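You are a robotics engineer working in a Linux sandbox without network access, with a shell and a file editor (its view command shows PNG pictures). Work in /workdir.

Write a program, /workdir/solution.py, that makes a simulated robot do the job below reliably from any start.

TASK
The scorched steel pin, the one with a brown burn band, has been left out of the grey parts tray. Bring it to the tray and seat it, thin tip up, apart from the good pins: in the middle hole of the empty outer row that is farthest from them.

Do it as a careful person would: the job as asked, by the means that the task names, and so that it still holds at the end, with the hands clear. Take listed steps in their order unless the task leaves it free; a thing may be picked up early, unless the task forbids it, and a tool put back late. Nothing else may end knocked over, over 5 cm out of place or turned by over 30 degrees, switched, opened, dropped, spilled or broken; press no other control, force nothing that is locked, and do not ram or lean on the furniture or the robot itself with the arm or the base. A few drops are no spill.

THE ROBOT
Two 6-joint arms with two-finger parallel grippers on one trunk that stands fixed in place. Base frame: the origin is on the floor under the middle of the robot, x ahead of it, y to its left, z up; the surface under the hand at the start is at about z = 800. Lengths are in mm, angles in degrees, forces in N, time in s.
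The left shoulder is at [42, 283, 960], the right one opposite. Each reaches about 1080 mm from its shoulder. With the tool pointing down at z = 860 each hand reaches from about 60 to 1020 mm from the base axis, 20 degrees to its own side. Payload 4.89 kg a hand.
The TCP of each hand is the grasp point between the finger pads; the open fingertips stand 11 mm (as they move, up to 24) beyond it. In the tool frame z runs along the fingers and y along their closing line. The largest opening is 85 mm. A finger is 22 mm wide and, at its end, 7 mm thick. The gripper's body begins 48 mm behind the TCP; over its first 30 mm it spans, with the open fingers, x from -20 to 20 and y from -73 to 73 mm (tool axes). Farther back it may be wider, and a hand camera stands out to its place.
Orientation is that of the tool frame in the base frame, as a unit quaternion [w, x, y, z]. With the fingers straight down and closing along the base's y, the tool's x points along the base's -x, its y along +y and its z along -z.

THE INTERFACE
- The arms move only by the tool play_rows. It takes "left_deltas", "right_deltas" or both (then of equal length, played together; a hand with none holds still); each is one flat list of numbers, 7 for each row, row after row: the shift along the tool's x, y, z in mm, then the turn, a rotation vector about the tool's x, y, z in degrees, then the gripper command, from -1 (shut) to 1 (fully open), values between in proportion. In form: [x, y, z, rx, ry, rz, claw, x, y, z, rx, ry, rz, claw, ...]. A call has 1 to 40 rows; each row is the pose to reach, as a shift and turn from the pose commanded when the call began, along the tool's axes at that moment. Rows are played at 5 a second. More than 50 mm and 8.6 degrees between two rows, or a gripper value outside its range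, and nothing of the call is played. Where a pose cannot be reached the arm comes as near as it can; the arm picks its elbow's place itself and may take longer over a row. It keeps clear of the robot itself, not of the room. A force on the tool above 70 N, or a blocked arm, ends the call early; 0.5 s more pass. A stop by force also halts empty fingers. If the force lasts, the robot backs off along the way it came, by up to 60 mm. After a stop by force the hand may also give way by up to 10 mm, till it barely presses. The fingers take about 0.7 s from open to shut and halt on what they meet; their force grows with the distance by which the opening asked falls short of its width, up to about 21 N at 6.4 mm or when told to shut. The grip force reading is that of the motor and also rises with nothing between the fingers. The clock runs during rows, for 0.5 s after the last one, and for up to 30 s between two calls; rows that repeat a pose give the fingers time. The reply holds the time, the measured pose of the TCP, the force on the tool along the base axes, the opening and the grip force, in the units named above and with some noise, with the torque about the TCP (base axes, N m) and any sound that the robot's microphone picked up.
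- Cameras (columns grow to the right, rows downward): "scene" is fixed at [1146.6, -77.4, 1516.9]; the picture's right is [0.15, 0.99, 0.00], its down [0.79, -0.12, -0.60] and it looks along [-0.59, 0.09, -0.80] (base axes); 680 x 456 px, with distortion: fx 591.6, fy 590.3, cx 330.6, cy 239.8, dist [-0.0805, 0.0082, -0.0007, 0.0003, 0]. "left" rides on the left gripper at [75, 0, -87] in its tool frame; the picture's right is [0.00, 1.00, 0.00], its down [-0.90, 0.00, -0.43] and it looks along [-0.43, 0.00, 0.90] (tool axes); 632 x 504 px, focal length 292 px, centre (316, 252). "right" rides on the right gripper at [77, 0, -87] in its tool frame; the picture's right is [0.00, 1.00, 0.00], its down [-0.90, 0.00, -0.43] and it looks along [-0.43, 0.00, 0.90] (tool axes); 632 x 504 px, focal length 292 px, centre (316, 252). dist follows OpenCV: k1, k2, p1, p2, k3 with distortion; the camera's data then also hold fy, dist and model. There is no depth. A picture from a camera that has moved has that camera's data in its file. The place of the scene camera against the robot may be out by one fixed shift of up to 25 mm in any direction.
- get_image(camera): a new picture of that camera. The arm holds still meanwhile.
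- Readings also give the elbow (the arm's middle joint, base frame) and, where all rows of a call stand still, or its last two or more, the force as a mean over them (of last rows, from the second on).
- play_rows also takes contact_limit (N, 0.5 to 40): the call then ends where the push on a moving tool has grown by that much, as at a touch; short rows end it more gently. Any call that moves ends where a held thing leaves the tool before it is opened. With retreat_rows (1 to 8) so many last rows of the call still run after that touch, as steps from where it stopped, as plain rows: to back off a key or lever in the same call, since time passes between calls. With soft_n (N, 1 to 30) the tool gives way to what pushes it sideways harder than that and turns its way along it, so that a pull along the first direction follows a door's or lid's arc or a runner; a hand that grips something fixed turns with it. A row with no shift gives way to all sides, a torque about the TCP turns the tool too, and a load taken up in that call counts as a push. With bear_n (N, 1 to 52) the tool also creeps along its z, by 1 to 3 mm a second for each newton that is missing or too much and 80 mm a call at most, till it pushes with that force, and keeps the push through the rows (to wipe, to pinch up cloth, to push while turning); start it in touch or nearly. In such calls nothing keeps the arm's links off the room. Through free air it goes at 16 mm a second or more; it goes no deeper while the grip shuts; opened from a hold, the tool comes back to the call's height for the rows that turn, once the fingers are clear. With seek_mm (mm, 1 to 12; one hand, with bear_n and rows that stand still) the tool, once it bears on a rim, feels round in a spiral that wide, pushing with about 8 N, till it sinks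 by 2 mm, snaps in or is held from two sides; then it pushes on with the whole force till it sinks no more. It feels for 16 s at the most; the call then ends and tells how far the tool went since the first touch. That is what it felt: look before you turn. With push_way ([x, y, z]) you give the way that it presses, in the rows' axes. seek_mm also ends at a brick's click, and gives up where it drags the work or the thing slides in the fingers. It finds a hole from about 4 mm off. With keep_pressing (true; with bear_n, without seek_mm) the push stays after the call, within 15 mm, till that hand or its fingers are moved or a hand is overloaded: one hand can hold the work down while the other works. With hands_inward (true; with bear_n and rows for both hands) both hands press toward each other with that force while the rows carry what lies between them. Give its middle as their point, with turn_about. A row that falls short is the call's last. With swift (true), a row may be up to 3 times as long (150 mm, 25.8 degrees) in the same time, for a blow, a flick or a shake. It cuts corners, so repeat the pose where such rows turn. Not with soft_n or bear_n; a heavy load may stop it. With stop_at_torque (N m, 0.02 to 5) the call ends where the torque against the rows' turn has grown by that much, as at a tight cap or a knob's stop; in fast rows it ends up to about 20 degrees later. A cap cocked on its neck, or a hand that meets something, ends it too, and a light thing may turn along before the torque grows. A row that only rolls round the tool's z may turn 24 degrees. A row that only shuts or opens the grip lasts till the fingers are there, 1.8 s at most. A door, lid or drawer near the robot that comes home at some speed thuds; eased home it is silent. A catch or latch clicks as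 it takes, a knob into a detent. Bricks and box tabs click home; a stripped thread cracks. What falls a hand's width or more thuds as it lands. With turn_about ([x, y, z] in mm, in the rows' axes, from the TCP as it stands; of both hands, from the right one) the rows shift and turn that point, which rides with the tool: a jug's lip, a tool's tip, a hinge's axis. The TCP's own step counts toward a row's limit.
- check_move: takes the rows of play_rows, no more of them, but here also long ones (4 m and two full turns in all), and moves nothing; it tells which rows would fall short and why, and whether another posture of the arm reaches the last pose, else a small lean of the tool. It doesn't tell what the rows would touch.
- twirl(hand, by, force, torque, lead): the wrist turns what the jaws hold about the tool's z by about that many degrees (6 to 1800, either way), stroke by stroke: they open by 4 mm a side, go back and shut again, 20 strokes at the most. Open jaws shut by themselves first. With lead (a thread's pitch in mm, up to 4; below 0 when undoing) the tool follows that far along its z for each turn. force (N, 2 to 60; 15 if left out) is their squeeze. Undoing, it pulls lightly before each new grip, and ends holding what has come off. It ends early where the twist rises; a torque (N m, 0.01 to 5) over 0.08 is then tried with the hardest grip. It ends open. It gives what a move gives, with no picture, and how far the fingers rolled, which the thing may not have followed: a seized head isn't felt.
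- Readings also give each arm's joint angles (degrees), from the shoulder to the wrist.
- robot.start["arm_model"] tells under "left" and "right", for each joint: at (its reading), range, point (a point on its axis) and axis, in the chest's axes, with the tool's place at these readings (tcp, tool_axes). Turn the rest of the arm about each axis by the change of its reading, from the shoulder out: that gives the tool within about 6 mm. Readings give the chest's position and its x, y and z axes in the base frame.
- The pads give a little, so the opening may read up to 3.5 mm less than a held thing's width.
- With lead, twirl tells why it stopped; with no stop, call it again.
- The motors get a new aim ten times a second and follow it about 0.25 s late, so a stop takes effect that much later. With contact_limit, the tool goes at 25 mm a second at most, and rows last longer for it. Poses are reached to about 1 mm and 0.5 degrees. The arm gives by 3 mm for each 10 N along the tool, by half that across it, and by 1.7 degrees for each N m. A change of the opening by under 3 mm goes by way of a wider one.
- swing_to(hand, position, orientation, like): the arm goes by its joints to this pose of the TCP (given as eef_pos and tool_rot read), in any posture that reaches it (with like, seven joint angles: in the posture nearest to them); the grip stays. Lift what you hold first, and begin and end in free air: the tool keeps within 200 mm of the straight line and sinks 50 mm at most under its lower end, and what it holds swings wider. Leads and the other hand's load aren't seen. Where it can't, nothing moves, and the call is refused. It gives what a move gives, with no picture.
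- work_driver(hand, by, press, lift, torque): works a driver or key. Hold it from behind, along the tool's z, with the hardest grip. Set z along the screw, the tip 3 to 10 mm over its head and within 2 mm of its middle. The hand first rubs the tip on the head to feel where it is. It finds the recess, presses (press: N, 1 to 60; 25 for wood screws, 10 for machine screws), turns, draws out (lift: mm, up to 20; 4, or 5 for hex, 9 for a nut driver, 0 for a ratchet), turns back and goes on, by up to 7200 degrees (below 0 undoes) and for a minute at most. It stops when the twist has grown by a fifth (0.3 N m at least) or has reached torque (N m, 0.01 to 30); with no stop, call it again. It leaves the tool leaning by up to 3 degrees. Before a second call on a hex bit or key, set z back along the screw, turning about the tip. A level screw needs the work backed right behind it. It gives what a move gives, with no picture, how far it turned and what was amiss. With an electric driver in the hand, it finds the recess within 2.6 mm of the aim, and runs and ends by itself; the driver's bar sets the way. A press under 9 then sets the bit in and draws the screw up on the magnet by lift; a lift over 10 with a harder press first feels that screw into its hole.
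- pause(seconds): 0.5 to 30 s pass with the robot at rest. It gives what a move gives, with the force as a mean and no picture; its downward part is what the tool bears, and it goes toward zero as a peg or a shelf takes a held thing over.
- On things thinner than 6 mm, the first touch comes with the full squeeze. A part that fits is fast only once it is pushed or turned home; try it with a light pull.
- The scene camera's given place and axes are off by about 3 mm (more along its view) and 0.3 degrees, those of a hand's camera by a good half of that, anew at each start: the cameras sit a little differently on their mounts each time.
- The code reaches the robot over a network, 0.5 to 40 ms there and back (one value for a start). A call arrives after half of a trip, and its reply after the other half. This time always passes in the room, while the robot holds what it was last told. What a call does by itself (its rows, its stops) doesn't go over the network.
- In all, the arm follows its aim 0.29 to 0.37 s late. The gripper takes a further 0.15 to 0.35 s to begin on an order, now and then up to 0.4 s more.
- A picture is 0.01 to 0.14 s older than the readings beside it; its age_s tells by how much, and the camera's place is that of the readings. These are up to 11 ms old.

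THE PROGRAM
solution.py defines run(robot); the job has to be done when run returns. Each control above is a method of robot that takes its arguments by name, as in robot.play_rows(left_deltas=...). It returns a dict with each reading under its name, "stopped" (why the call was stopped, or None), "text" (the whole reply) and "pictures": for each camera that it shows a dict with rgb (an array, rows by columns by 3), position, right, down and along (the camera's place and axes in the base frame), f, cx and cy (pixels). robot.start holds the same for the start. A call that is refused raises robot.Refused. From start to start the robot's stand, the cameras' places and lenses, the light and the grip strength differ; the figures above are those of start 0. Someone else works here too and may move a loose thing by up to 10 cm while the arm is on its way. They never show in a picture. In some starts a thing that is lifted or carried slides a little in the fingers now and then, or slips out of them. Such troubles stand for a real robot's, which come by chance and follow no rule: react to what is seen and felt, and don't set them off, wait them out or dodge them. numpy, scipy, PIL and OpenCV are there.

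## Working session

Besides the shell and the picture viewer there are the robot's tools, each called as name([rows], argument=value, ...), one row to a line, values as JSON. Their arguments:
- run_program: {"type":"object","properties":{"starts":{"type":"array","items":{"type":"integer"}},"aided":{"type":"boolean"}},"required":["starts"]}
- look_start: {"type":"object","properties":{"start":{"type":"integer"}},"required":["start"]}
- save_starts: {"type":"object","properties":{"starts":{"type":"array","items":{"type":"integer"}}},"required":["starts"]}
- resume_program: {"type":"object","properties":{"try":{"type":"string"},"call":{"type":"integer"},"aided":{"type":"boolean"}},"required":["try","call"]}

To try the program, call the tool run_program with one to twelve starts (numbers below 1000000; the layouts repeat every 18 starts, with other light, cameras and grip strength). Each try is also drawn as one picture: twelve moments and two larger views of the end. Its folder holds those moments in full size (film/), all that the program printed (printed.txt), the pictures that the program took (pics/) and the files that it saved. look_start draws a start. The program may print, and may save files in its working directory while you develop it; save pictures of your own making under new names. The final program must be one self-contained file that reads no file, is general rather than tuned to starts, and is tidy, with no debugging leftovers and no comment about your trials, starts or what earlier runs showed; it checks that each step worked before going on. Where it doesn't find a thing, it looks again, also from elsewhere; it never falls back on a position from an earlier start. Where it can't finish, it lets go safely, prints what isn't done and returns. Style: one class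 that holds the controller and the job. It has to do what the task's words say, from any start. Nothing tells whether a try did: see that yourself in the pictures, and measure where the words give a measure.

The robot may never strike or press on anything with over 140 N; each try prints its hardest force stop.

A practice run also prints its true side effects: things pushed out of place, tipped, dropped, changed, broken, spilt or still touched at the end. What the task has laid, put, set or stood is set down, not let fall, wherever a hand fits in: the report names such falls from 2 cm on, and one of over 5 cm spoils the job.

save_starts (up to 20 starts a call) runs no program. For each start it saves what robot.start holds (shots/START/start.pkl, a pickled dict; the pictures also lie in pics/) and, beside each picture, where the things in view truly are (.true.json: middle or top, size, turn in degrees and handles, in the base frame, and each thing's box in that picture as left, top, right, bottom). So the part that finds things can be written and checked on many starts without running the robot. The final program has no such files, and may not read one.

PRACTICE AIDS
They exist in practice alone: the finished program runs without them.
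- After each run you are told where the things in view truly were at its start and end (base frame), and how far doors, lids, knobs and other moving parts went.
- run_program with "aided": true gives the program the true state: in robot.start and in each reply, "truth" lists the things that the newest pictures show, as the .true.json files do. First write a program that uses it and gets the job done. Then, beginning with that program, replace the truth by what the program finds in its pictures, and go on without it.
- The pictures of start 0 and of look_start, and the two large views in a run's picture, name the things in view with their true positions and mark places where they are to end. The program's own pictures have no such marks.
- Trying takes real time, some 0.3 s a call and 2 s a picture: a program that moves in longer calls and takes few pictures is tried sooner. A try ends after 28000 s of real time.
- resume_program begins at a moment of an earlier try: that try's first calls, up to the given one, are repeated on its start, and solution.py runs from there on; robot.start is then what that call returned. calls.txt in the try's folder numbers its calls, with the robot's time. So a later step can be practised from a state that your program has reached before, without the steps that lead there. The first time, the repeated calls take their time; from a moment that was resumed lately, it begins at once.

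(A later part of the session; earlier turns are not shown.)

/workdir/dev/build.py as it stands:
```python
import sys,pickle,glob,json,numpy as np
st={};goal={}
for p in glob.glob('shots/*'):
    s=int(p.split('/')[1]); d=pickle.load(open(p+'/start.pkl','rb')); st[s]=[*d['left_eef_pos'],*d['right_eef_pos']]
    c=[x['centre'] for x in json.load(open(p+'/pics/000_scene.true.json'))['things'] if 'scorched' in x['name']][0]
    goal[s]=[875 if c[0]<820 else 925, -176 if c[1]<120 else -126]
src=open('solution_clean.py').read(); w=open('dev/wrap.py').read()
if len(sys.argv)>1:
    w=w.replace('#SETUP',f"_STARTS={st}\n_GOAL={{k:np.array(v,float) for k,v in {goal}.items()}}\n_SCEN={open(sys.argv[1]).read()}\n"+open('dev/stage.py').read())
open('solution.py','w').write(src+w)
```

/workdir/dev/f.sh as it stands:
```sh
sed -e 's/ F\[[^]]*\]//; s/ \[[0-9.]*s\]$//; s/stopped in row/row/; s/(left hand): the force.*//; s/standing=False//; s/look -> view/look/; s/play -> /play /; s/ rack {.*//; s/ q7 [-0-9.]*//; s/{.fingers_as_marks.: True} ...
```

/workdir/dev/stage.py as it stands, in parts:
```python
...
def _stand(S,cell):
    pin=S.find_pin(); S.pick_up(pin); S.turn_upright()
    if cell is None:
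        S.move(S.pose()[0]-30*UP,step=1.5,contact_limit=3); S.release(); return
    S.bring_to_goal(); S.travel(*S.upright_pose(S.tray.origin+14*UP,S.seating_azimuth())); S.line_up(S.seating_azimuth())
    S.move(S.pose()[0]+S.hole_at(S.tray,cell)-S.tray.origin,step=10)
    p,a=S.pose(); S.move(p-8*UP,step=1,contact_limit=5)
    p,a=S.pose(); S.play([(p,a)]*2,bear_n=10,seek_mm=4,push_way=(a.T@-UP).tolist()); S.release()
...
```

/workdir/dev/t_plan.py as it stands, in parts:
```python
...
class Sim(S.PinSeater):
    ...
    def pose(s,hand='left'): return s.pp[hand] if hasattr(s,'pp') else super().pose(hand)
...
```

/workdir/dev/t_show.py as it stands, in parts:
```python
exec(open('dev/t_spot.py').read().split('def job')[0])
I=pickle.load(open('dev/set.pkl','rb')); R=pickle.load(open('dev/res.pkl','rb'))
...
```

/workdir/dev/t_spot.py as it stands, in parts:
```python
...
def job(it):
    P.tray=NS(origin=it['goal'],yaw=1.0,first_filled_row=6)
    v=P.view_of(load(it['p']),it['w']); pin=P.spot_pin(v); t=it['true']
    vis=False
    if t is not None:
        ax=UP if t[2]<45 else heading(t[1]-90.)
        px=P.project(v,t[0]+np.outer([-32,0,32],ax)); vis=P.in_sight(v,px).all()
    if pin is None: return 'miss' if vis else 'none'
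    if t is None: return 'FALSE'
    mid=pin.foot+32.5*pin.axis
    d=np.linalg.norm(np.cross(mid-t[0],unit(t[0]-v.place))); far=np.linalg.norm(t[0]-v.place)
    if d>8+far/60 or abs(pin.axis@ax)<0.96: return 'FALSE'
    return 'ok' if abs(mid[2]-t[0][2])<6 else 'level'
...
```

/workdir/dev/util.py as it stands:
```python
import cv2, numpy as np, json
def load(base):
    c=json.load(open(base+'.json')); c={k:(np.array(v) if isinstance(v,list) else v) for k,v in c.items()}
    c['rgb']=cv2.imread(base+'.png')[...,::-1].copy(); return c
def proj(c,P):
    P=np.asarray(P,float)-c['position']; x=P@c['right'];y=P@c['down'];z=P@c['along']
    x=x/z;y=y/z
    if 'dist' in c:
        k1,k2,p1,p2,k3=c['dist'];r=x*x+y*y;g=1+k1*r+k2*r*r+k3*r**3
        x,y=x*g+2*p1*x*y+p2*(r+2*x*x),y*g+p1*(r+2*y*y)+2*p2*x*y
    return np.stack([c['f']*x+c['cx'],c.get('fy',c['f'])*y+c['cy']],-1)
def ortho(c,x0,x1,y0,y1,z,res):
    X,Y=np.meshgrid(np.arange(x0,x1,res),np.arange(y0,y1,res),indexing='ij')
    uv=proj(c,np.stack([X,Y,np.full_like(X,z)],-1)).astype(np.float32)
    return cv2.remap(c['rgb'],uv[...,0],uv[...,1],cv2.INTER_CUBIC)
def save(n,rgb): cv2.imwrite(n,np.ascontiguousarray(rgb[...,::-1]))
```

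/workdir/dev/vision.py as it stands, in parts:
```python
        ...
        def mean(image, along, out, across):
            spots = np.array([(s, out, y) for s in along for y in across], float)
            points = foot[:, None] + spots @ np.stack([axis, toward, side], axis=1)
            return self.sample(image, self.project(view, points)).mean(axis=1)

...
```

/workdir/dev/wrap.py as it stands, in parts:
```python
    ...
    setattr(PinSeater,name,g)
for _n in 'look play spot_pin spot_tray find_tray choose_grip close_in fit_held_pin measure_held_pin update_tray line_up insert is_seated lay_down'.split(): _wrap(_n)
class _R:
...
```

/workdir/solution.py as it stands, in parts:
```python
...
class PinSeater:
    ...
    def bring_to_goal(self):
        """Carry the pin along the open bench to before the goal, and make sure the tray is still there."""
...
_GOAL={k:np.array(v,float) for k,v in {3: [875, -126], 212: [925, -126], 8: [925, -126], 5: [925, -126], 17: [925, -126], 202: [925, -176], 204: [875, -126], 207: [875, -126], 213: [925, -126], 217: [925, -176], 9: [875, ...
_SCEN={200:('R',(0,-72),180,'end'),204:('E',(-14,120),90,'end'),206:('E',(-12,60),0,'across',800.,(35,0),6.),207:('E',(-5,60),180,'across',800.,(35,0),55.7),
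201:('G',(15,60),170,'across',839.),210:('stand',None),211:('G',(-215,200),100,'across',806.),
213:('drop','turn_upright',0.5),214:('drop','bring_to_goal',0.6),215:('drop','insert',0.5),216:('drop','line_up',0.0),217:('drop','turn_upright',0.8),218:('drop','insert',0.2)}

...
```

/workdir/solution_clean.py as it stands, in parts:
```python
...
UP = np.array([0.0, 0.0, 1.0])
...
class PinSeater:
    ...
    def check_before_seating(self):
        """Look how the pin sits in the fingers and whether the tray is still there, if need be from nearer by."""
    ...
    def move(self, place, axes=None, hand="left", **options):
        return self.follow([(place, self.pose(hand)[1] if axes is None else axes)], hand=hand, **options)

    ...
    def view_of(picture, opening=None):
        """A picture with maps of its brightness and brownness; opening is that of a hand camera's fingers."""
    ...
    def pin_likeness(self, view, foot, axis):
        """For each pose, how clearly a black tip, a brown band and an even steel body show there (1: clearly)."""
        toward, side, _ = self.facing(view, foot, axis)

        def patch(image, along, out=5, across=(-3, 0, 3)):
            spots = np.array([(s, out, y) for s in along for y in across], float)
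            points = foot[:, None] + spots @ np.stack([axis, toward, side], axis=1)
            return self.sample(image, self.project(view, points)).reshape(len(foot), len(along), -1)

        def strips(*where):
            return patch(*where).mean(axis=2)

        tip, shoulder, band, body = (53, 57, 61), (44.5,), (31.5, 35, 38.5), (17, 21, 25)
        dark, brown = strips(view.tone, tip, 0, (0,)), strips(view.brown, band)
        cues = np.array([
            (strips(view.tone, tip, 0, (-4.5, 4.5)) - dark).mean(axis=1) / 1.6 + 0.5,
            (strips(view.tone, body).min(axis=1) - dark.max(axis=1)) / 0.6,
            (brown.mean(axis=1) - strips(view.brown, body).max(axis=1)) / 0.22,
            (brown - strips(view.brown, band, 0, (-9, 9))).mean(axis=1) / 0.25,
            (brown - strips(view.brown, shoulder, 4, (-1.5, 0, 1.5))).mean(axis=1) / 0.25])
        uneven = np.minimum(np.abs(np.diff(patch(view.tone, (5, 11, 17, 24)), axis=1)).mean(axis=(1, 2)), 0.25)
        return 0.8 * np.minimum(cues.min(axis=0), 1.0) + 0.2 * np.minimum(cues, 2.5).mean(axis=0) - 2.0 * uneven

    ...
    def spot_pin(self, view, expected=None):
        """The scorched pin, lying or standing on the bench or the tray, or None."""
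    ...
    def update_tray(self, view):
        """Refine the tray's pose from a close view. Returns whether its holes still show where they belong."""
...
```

View /workdir/dev/a.png

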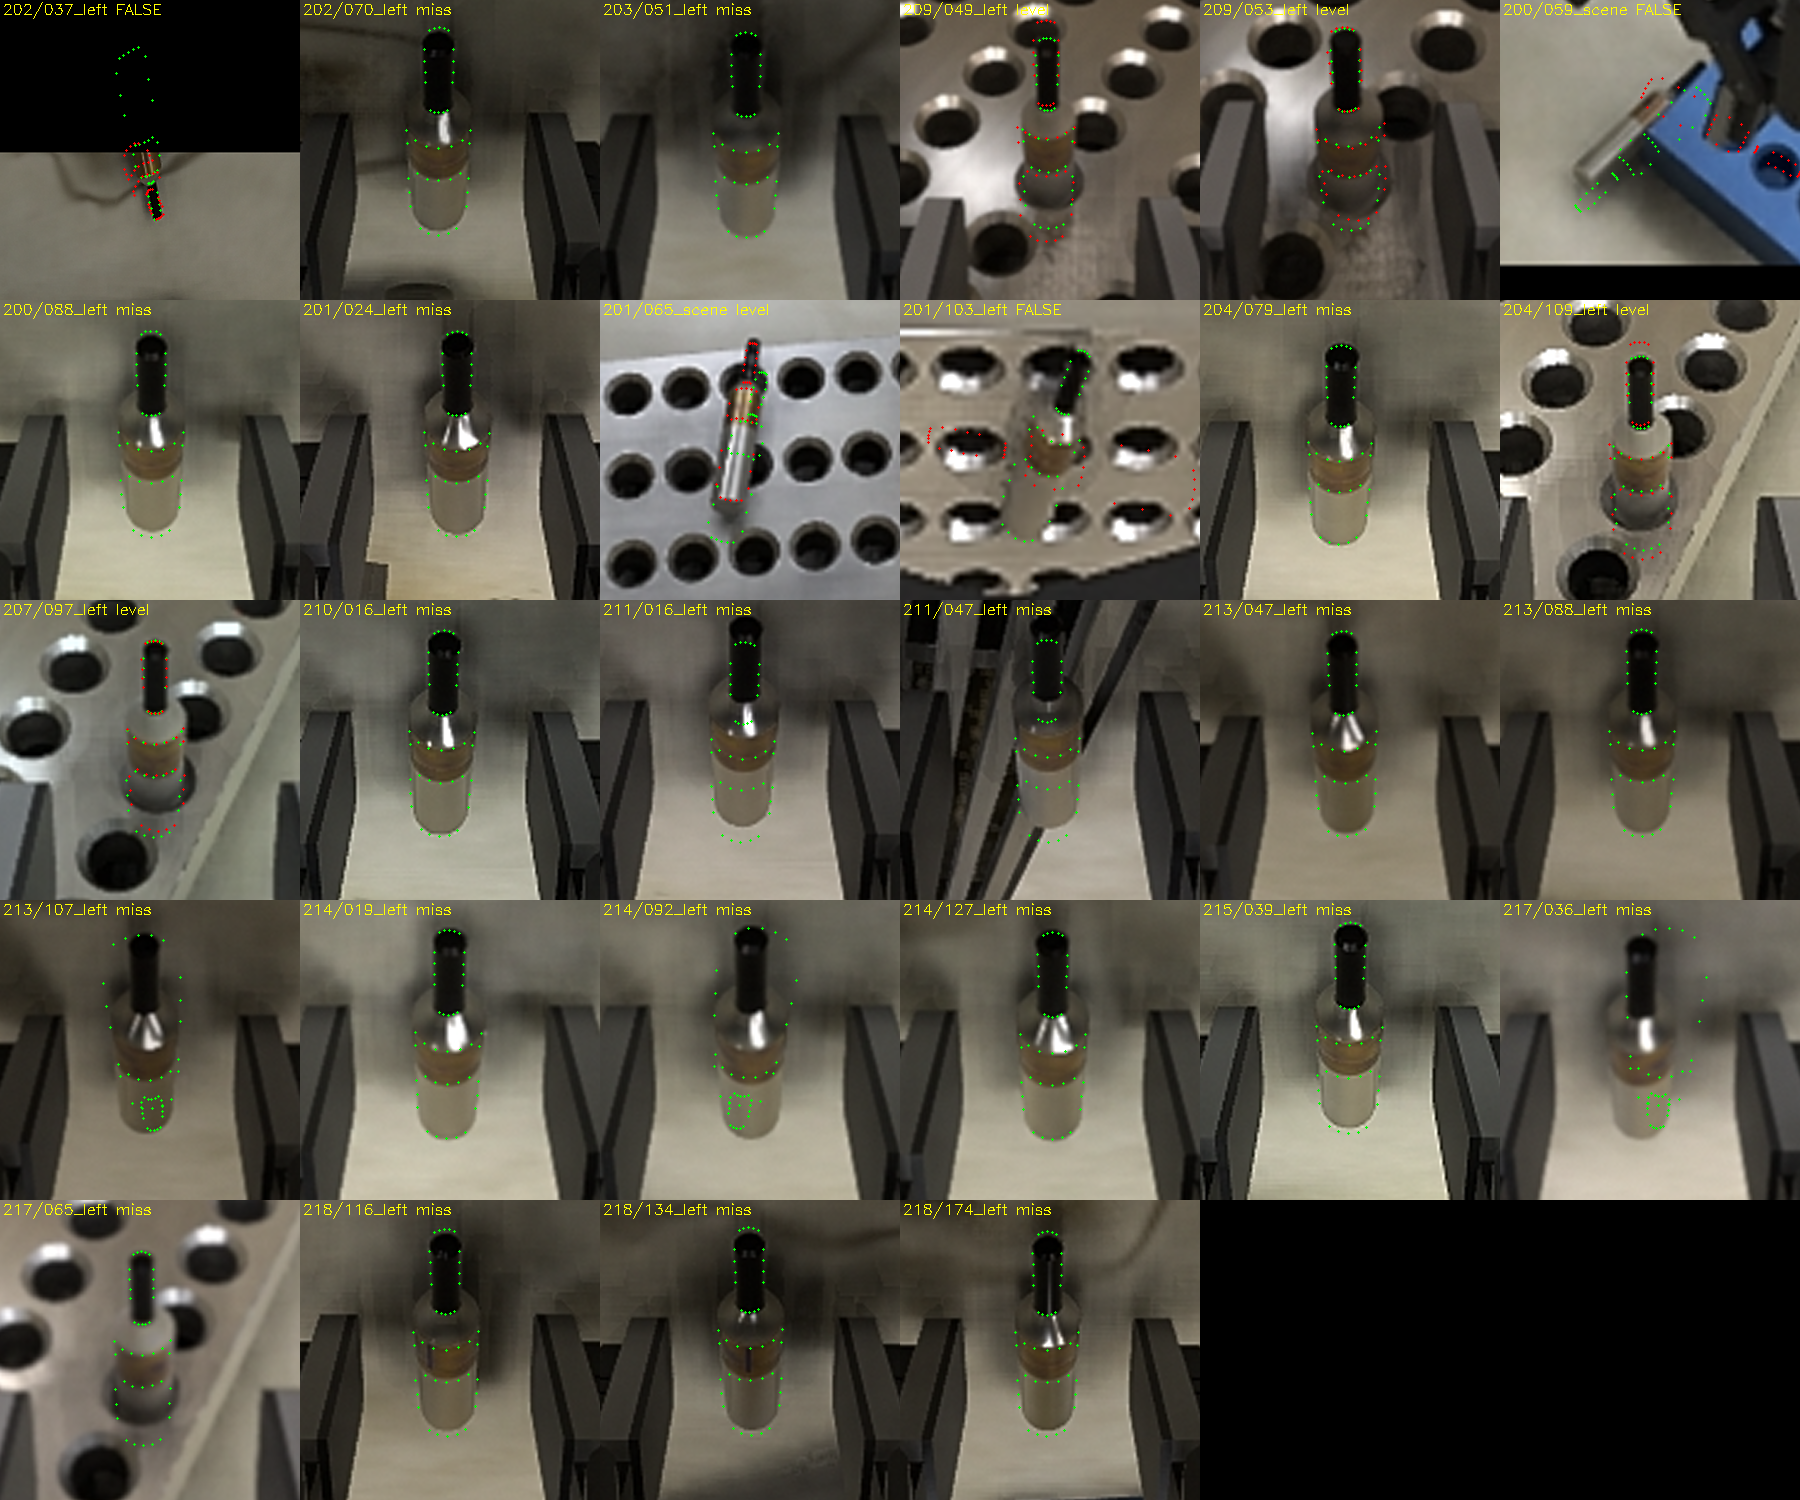

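```bash
cd /workdir && python3 - <<'E'
s=open('solution_clean.py').read()
def rep(a,b,n=1):
    global s
    assert s.count(a)==n,(s.count(a),a)
    s=s.replace(a,b)
rep('''        uneven = np.minimum(np.abs(np.diff(patch(view.tone, (5, 11, 17, 24)), axis=1)).mean(axis=(1, 2)), 0.25)
''','''        uneven = np.abs(np.diff(patch(view.tone, (5, 11, 17, 24)), axis=1)).mean(axis=(1, 2))
        uneven = np.where(axis[:, 2] > 0.5, 0.12, np.minimum(uneven, 0.25))
''')
open('solution_clean.py','w').write(s)
for f in('dev/t_spot.py','dev/t_show.py'):
    t=open(f).read()
    t=t.replace("v=P.view_of(load(it['p']),it['w']); pin=P.spot_pin(v)","v=P.view_of(load(it['p']),it['w']); it['p'].endswith('left') and P.update_tray(v); pin=P.spot_pin(v)")
    open(f,'w').write(t)
E
time python3 dev/t_spot.py | tail -2; sed -n 1,60p dev/t_plan.py
```

```text
Counter({'ok': 312, 'none': 42, 'miss': 22, 'FALSE': 3, 'level': 2})
['010_start202/037_left:FALSE', '011_start200/059_scene:FALSE', '011_start201/065_scene:level', '011_start201/103_left:FALSE', '011_start204/109_left:level']
import os; os.environ['OMP_NUM_THREADS']='1'; os.environ['OPENBLAS_NUM_THREADS']='1'
import sys,pickle,time,io,contextlib,numpy as np,cv2
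cv2.setNumThreads(1)
sys.path[:0]=['dev','.']
import solution_clean as S
from solution_clean import *
from types import SimpleNamespace as NS
from multiprocessing import Pool
D=pickle.load(open('shots/0/start.pkl','rb'))
GO=[(875,-126),(925,-176),(925,-126)]
class Sim(S.PinSeater):
    def __init__(s,goal,pin):
        super().__init__(NS(start=D,Refused=KeyError)); s.state=dict(D); s.true=pin; s.goal=np.array([*goal,839.]); s.ranks=[]; s.errs=[]
        s.rack=NS(middle=np.array([goal[0]-110,goal[1]+396,0.]),yaw=90.,half=RACK_HALF,top=825.); s.done=False; s.pp={h:S.PinSeater.pose(s,h) for h in('left','right')}
    def update_rack(s,v): pass
    @staticmethod
    def view_of(p,o=None): return None
    def pose(s,hand='left'): return s.pp[hand] if hasattr(s,'pp') else super().pose(hand)
    def play(s,poses,hand='left',**o):
        s.pp[hand]=s.aim[hand]=poses[-1]
        s.state['left_width']=max(s.opening,s.gw) if getattr(s,'gw',0) else s.opening
        return False
    def look(s,*a,**k): return None
    def spot_tray(s,v): return NS(origin=s.goal.copy(),yaw=1.0,first_filled_row=6)
    def spot_pin(s,v): return NS(**vars(s.true))
    def close_in(s,pin,grip): s.move(grip.place,grip.axes); s.gw=grip.width; s.ranks.append(grip.rank); return pin
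    def measure_held_pin(s,v): pass
    def update_tray(s,v): return True
    def lay_down(s):
        h=s.held; pose=s.resting_pose(h.level_axes,h.foot,h.axis,h.width+12); super().lay_down(); s.gw=0
        s.true=NS(foot=pose[0]+pose[1]@h.foot,axis=pose[1]@h.axis,standing=False)
    def insert(s):
        az=s.seating_azimuth(); s.travel(*s.upright_pose(s.tray.origin+14*UP,az)); s.move(*s.upright_pose(s.tray.origin-16*UP,az)); s.gw=0
    def is_seated(s):
        axes = hand_axes(s.seating_azimuth(), 90 - GRIP_LEAN, 180)
        s.travel(s.tray.origin + 35 * UP - 70 * axes[:, 2], axes, PICK_OPENING); return True
def job(a):
    L,x,y,z,yaw=a; g=GO[L]; ax=heading(float(yaw)) if yaw is not None else UP
    pin=NS(foot=np.array([g[0]+x,g[1]+y,z])-(32.5*ax if yaw is not None else 0),axis=ax,standing=yaw is None)
    P=Sim(g,pin); t=time.process_time()
    if z<830 and yaw is not None:
        pts=pin.foot+np.linspace(0,65,8)[:,None]*ax
        if box_distance(P.rack,pts).min()<5.9: return a,'-',0
    try:
        for k in range(4):
            if P.attempt(): return a,str(P.ranks),time.process_time()-t
        return a,'!loop',0
    except RuntimeError as e: return a,'!'+str(e)+str(P.ranks),time.process_time()-t
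if __name__=='__main__':
    mode=sys.argv[1]; L=int(sys.argv[2])
    xs,ys,z={'bench':([-60,-40,-25,-15],[-40,40,120,170],806.),'tray':([0,30,60,100],[-120,-60,0,60,120],845.),
      'rack':([-190,-160,-140,-110,-80,-60,-20],[290,305,315,325,345,380],806.)}[mode]
    yaws=[180,135,90,45,0,-45,-90,-135] if mode!='rack' else [180,165,150,-165,-150,90,-90,0]
    A=[(L,x,y,z,w) for x in xs for y in ys for w in yaws]
    R=Pool(os.cpu_count()).map(job,A,4); res={a:r for a,r,t in R}
    codes={}
    def c(r):
        if r=='-': return '-'
        if r[0]=='!': return codes.setdefault(r.split('[')[0]+('(held)' if not r.endswith('[]') else ''),'ABCDEFGH'[len(codes)])
        k=eval(r); return '.' if len(k)==1 else ('e' if k[0]>=110 else 'r') if len(k)<3 else '3'
real	4m50.040s
user	8m51.036s
sys	0m21.715s
```

```bash
cd /workdir && sed -i 's/def look(s,\*a,\*\*k): return None/def look(s,*a,**k): return NS(shows_tray=True)/; s/def spot_pin(s,v):/def spot_pin(s,v,e=None):/' dev/t_plan.py && time python3 dev/t_plan.py bench 1 && python3 - <<'E'
w=open('/workdir/dev/wrap.py').read()
w=w.replace("update_tray line_up insert","update_tray turn_upright line_up insert")
open('/workdir/dev/wrap.py','w').write(w)
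t=open('/workdir/dev/stage.py').read()
t=t.replace("S.bring_to_goal();","S.check_before_seating();").replace("        S.move(S.pose()[0]-30*UP,step=1.5","        S.move(S.pose()[0]-30*UP,step=1.5")
open('/workdir/dev/stage.py','w').write(t)
open('/workdir/dev/scen1.txt','w').write("""{200:('R',(0,-72),180,'end'),204:('E',(-14,120),90,'end'),206:('E',(-12,60),0,'across',800.,(35,0),6.),207:('E',(-5,60),180,'across',800.,(35,0),55.7),
201:('G',(15,60),170,'across',839.),210:('stand',None),211:('G',(-215,200),100,'across',806.),
215:('drop','insert',0.8),216:('drop','line_up',0.0),217:('drop','insert',0.5)}""")
E
python3 dev/build.py dev/scen1.txt
```

```text
yaws [180, 135, 90, 45, 0, -45, -90, -135]
          -40       40      120      170
 -60 r.ee33ee ...e3rre ...rrrrr ...rrrr.
 -40 eeAA33AA .eeA33eA .eeArreA .eerrrre
 -25 eeAA33AA eeAA33AA eAAAr3AA eeee33re
 -15 AAAAAAAA eAAA3AAA eAAA3AAA eeAe33re
{'!the hand has no room to grip the pin where it lies': 'A'} max cpu 19.750864642000003
real	7m44.219s
user	14m57.473s
sys	0m0.381s
```

run_program(starts=[213,214,215,216,217,218], aided=true)

```text
start 213: the program ran to its end; ended at 88 s after 48 calls; force stops 0; side effects: none; picture: runs/013_start213/film.png
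truly, at the start (base frame, mm): scorched pin middle [847.0, 150.0, 806.0], turned -90.0 degrees; tray front row centre hole top [925.0, -126.0, 823.0], turned -89.0 degrees; pin rack middle [815.0, 270.0, 812.0], turned -90.0 degrees
truly, at the end (base frame, mm): scorched pin middle [925.0, -125.0, 855.0], turned 19.0 degrees; tray front row centre hole top [925.0, -126.0, 823.0], turned -89.0 degrees; parts tray middle [1052.0, -119.0, 820.0], turned -89.0 degrees; steel pin middle [1115.0, -62.0, 855.0], turned 78.0 degrees; steel pin middle [1115.0, -82.0, 855.0], turned 115.0 degrees; pin rack middle [815.0, 270.0, 812.0], turned -90.0 degrees; steel pin middle [1115.0, -41.0, 855.0], turned 41.0 degrees; steel pin middle [1116.0, -102.0, 855.0], turned 152.0 degrees; steel pin middle [1114.0, -21.0, 855.0], turned 4.0 degrees; steel pin middle [1116.0, -123.0, 855.0], turned -171.0 degrees; steel pin middle [1117.0, -143.0, 855.0], turned -134.0 degrees; steel pin middle [1147.0, -61.0, 855.0], turned 68.0 degrees; steel pin middle [1147.0, -81.0, 855.0], turned 105.0 degrees; steel pin middle [1147.0, -41.0, 855.0], turned 31.0 degrees; steel pin middle [1148.0, -102.0, 855.0], turned 142.0 degrees; steel pin middle [1146.0, -21.0, 855.0], turned -6.0 degrees
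Setback: the pin slipped out of the fingers
The scorched pin is seated, tip up, in the middle of the outer row.

start 214: the program ran to its end; ended at 72 s after 40 calls; force stops 0; side effects: none; picture: runs/013_start214/film.png
truly, at the start (base frame, mm): scorched pin middle [847.0, 150.0, 806.0], turned -90.0 degrees; tray front row centre hole top [925.0, -126.0, 823.0], turned -89.0 degrees; pin rack middle [815.0, 270.0, 812.0], turned -90.0 degrees
truly, at the end (base frame, mm): scorched pin middle [926.0, -126.0, 855.0], turned -105.0 degrees; tray front row centre hole top [925.0, -126.0, 823.0], turned -89.0 degrees; parts tray middle [1053.0, -118.0, 820.0], turned -89.0 degrees; pin rack middle [815.0, 270.0, 812.0], turned -90.0 degrees; steel pin middle [1115.0, -62.0, 855.0], turned 78.0 degrees; steel pin middle [1115.0, -41.0, 855.0], turned 41.0 degrees; steel pin middle [1115.0, -82.0, 855.0], turned 115.0 degrees; steel pin middle [1114.0, -21.0, 855.0], turned 4.0 degrees; steel pin middle [1116.0, -102.0, 855.0], turned 152.0 degrees; steel pin middle [1116.0, -123.0, 855.0], turned -171.0 degrees; steel pin middle [1117.0, -143.0, 855.0], turned -134.0 degrees; steel pin middle [1147.0, -61.0, 855.0], turned 68.0 degrees; steel pin middle [1147.0, -41.0, 855.0], turned 31.0 degrees; steel pin middle [1147.0, -81.0, 855.0], turned 105.0 degrees; sponge middle [470.0, -590.0, 816.0]; steel pin middle [1146.0, -21.0, 855.0], turned -6.0 degrees
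The scorched pin is seated, tip up, in the middle of the outer row.

start 215: the program ran to its end; ended at 191 s after 98 calls; force stops 0; side effects: none; picture: runs/013_start215/film.png
truly, at the start (base frame, mm): scorched pin middle [848.0, 150.0, 806.0], turned -90.0 degrees; tray front row centre hole top [925.0, -126.0, 823.0], turned -89.0 degrees; pin rack middle [815.0, 270.0, 812.0], turned -90.0 degrees
truly, at the end (base frame, mm): scorched pin middle [926.0, -126.0, 855.0], turned 38.0 degrees; tray front row centre hole top [925.0, -126.0, 823.0], turned -89.0 degrees; parts tray middle [1052.0, -119.0, 820.0], turned -89.0 degrees; pin rack middle [815.0, 270.0, 812.0], turned -90.0 degrees; steel pin middle [1115.0, -62.0, 855.0], turned 78.0 degrees; steel pin middle [1115.0, -82.0, 855.0], turned 115.0 degrees; steel pin middle [1115.0, -42.0, 855.0], turned 41.0 degrees; steel pin middle [1116.0, -103.0, 855.0], turned 152.0 degrees; steel pin middle [1114.0, -21.0, 855.0], turned 4.0 degrees; steel pin middle [1116.0, -123.0, 855.0], turned -171.0 degrees; steel pin middle [1117.0, -143.0, 855.0], turned -134.0 degrees; steel pin middle [1147.0, -61.0, 855.0], turned 68.0 degrees; steel pin middle [1147.0, -82.0, 855.0], turned 105.0 degrees; steel pin middle [1148.0, -102.0, 855.0], turned 142.0 degrees; steel pin middle [1148.0, -122.0, 855.0], turned 179.0 degrees; steel pin middle [1148.0, -143.0, 855.0], turned -144.0 degrees
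SCENARIO ('drop', 'insert', 0.8)
Setback: the pin slipped out of the fingers
Setback: the pin slipped out of the fingers
Setback: the pin slipped out of the fingers
Setback: the pin has slid too far in the fingers
The scorched pin is seated, tip up, in the middle of the outer row.

start 216: the program ran to its end; ended at 115 s after 59 calls; force stops 0; side effects: none; picture: runs/013_start216/film.png
truly, at the start (base frame, mm): scorched pin middle [798.0, 150.0, 806.0], turned -90.0 degrees; tray front row centre hole top [875.0, -126.0, 823.0], turned -89.0 degrees; pin rack middle [765.0, 270.0, 812.0], turned -90.0 degrees
truly, at the end (base frame, mm): scorched pin middle [875.0, -127.0, 855.0], turned 18.0 degrees; tray front row centre hole top [875.0, -126.0, 823.0], turned -89.0 degrees; parts tray middle [1002.0, -119.0, 820.0], turned -89.0 degrees; steel pin middle [1065.0, -62.0, 855.0], turned 78.0 degrees; steel pin middle [1065.0, -82.0, 855.0], turned 115.0 degrees; steel pin middle [1065.0, -42.0, 855.0], turned 41.0 degrees; steel pin middle [1066.0, -103.0, 855.0], turned 152.0 degrees; steel pin middle [1064.0, -21.0, 855.0], turned 4.0 degrees; steel pin middle [1066.0, -123.0, 855.0], turned -171.0 degrees; steel pin middle [1067.0, -143.0, 855.0], turned -134.0 degrees; steel pin middle [1097.0, -61.0, 855.0], turned 68.0 degrees; steel pin middle [1097.0, -82.0, 855.0], turned 105.0 degrees; steel pin middle [1097.0, -41.0, 855.0], turned 31.0 degrees; steel pin middle [1098.0, -102.0, 855.0], turned 142.0 degrees; steel pin middle [1096.0, -21.0, 855.0], turned -6.0 degrees; steel pin middle [1098.0, -122.0, 855.0], turned 179.0 degrees
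SCENARIO ('drop', 'line_up', 0.0)
Setback: the pin has slid too far in the fingers
The scorched pin is seated, tip up, in the middle of the outer row.

start 217: the program ran to its end; ended at 136 s after 63 calls; force stops 0; side effects: none; picture: runs/013_start217/film.png
truly, at the start (base frame, mm): scorched pin middle [848.0, 100.0, 806.0], turned -90.0 degrees; tray front row centre hole top [925.0, -176.0, 823.0], turned -89.0 degrees; pin rack middle [815.0, 220.0, 812.0], turned -90.0 degrees
truly, at the end (base frame, mm): scorched pin middle [925.0, -176.0, 855.0], turned -26.0 degrees; tray front row centre hole top [925.0, -176.0, 823.0], turned -89.0 degrees; parts tray middle [1052.0, -169.0, 820.0], turned -89.0 degrees; pin rack middle [815.0, 220.0, 812.0], turned -90.0 degrees; steel pin middle [1115.0, -112.0, 855.0], turned 78.0 degrees; steel pin middle [1115.0, -132.0, 855.0], turned 115.0 degrees; steel pin middle [1115.0, -92.0, 855.0], turned 41.0 degrees; steel pin middle [1116.0, -153.0, 855.0], turned 152.0 degrees; steel pin middle [1114.0, -71.0, 855.0], turned 4.0 degrees; steel pin middle [1116.0, -173.0, 855.0], turned -171.0 degrees; steel pin middle [1116.0, -193.0, 855.0], turned -134.0 degrees; steel pin middle [1147.0, -111.0, 855.0], turned 68.0 degrees; steel pin middle [1147.0, -132.0, 855.0], turned 105.0 degrees; steel pin middle [1148.0, -152.0, 855.0], turned 142.0 degrees; steel pin middle [1148.0, -172.0, 855.0], turned 179.0 degrees; steel pin middle [1146.0, -50.0, 855.0], turned -43.0 degrees
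SCENARIO ('drop', 'insert', 0.5)
Setback: the pin slipped out of the fingers
The scorched pin is seated, tip up, in the middle of the outer row.

start 218: the program ran to its end; ended at 155 s after 77 calls; force stops 0; side effects: none; picture: runs/013_start218/film.png
truly, at the start (base frame, mm): scorched pin middle [848.0, 150.0, 806.0], turned -90.0 degrees; tray front row centre hole top [925.0, -126.0, 823.0], turned -89.0 degrees; pin rack middle [815.0, 270.0, 812.0], turned -90.0 degrees; sponge middle [470.0, -590.0, 816.0]; wash gun middle [1024.0, -349.0, 1263.0], turned -91.0 degrees
truly, at the end (base frame, mm): scorched pin middle [925.0, -127.0, 855.0], turned 106.0 degrees; tray front row centre hole top [925.0, -126.0, 823.0], turned -89.0 degrees; parts tray middle [1052.0, -119.0, 820.0], turned -89.0 degrees; sponge middle [470.0, -590.0, 816.0]; steel pin middle [1115.0, -62.0, 855.0], turned 78.0 degrees; steel pin middle [1115.0, -82.0, 855.0], turned 115.0 degrees; steel pin middle [1115.0, -42.0, 855.0], turned 41.0 degrees; pin rack middle [815.0, 270.0, 812.0], turned -90.0 degrees; steel pin middle [1116.0, -103.0, 855.0], turned 152.0 degrees; steel pin middle [1114.0, -21.0, 855.0], turned 4.0 degrees; steel pin middle [1116.0, -123.0, 855.0], turned -171.0 degrees; steel pin middle [1117.0, -143.0, 855.0], turned -134.0 degrees; steel pin middle [1147.0, -61.0, 855.0], turned 68.0 degrees; steel pin middle [1147.0, -82.0, 855.0], turned 105.0 degrees; steel pin middle [1147.0, -41.0, 855.0], turned 31.0 degrees; steel pin middle [1148.0, -102.0, 855.0], turned 142.0 degrees
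Setback: the pin slipped out of the fingers
Setback: the pin slipped out of the fingers
Setback: the pin slipped out of the fingers
The scorched pin is seated, tip up, in the middle of the outer row.
```

```bash
cd /workdir && python3 dev/build.py && cat runs/013_start214/log.txt | sh dev/f.sh | grep -v fit_held | tail -48
```

```text
19.7 choose_grip -> {place=[792.0,106.8,827.3] along=36.50 width=12.00 opening=32.00 for_seating=True rank=0} 
22.2 play False n=11 rows=2 {} at [791.6, 107.4, 868.6] w32.3 
24.7 play False n=12 rows=9 {'contact_limit': 4} at [792.1, 106.9, 832.3] w32.3 
27.6 play True n=13 rows=19 {'contact_limit': 3} at [792.1, 106.6, 825.9] w32.3 row 12 
28.7 play False n=14 rows=2 {} at [792.2, 106.6, 827.8] w32.3 
28.7 update_tray -> False {origin=[919.7,-124.5,840.9] yaw=0.98 first_filled_row=6}
28.7 look () M n=15 w=32.3 shifts=['[0.5,-1.8]', '[1.0,-1.0]'] TRUE [803.0, 110.0, 806.0] 105.0 90
30.2 play False n=16 rows=2 {} at [793.1, 108.3, 827.6] w32.3 
31.3 play False n=17 rows=2 {} at [793.9, 106.2, 827.6] w32.3 
32.4 play False n=18 rows=2 {} at [793.1, 107.0, 827.7] w32.3 
32.4 close_in -> {foot=[833.7,118.1,806.5] axis=[-0.97,-0.26,-0.0] match=0.78650284 } 
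34.7 play False n=19 rows=5 {} at [792.2, 107.5, 827.8] w11.9 
36.4 play False n=20 rows=5 {} at [792.9, 107.1, 852.7] w11.9 
41.7 play False n=21 rows=22 {} at [804.8, -46.8, 856.2] w11.9 
41.7 turn_upright -> None 
41.7 update_tray -> True {origin=[924.2,-122.7,843.2] yaw=1.26 first_filled_row=6}
41.7 look () {} n=22 w=11.9 shifts= TRUE [814.0, -66.0, 845.0] -106.0 0
41.7 measure_held_pin -> None {foot=[-26.8,-0.1,37.3] axis=[0.87,0.0,-0.49] width=11.90} foot-goal [-111.0,58.9,-28.8]
45.6 play False n=23 rows=10 {} at [914.4, -105.5, 895.5] w11.9 
45.6 update_tray -> True {origin=[924.2,-122.2,842.3] yaw=1.05 first_filled_row=6}
45.6 look () {} n=24 w=11.9 shifts= TRUE [924.0, -125.0, 884.0] -105.0 0
45.6 measure_held_pin -> None {foot=[-27.0,-0.3,37.0] axis=[0.87,0.0,-0.49] width=11.90} foot-goal [-1.4,-0.2,11.5]
48.0 play False n=25 rows=2 {} at [916.3, -105.3, 891.7] w11.9 
49.1 play False n=26 rows=2 {} at [915.4, -104.5, 890.3] w11.9 
50.2 play False n=27 rows=2 {} at [916.1, -105.4, 891.1] w11.9 
50.2 update_tray -> True {origin=[923.9,-122.3,842.5] yaw=1.05 first_filled_row=6}
50.2 look () {} n=28 w=11.9 shifts= TRUE [926.0, -125.0, 881.0] -105.0 1
50.2 measure_held_pin -> None {foot=[-27.0,-0.2,36.9] axis=[0.87,0.01,-0.49] width=11.90} foot-goal [0.8,-0.2,7.1]
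52.6 play False n=29 rows=2 {} at [916.1, -105.4, 891.1] w11.9 
53.7 play False n=30 rows=2 {} at [914.8, -105.6, 891.3] w11.9 
54.7 play False n=31 rows=2 {} at [916.2, -105.7, 891.2] w11.9 
54.7 update_tray -> True {origin=[924.0,-122.4,842.5] yaw=1.06 first_filled_row=6}
54.7 look () {} n=32 w=11.9 shifts= TRUE [926.0, -125.0, 880.0] -105.0 1
54.7 measure_held_pin -> None {foot=[-27.1,-0.3,36.8] axis=[0.87,0.01,-0.49] width=11.90} foot-goal [0.8,-0.1,7.0]
57.0 play False n=33 rows=2 {} at [915.3, -105.5, 891.5] w11.9 
57.0 update_tray -> True {origin=[924.1,-122.4,842.6] yaw=1.04 first_filled_row=6}
57.0 look () {} n=34 w=11.9 shifts= TRUE [925.0, -125.0, 881.0] -105.0 1
57.0 measure_held_pin -> None {foot=[-26.9,-0.2,36.7] axis=[0.87,0.01,-0.49] width=11.90} foot-goal [-0.5,-0.2,7.5]
57.0 line_up -> None {foot=[-26.9,-0.2,36.7] axis=[0.87,0.01,-0.49] width=11.90} foot-goal [-0.5,-0.2,7.5]
63.7 play True n=35 rows=25 {'contact_limit': 6} at [915.6, -104.8, 866.3] w11.9 row 25 
63.7 insert -> None {foot=[-26.9,-0.2,36.7] axis=[0.87,0.01,-0.49] width=11.90} foot-goal [-0.3,0.3,-17.6]
65.8 play False n=36 rows=5 {} at [915.6, -104.8, 866.4] w31.7 
67.7 play False n=37 rows=6 {} at [901.9, -77.8, 886.1] w31.7 
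69.2 play False n=38 rows=4 {} at [898.2, -67.2, 911.8] w31.7 
69.2 update_tray -> True {origin=[924.4,-122.2,842.5] yaw=1.04 first_filled_row=6}
69.2 look () {} n=39 w=31.7 shifts= TRUE [926.0, -126.0, 855.0] -105.0 0
69.2 is_seated -> True 
71.9 play False n=40 rows=7 {} at [750.9, -66.4, 1002.1] w31.7 
```

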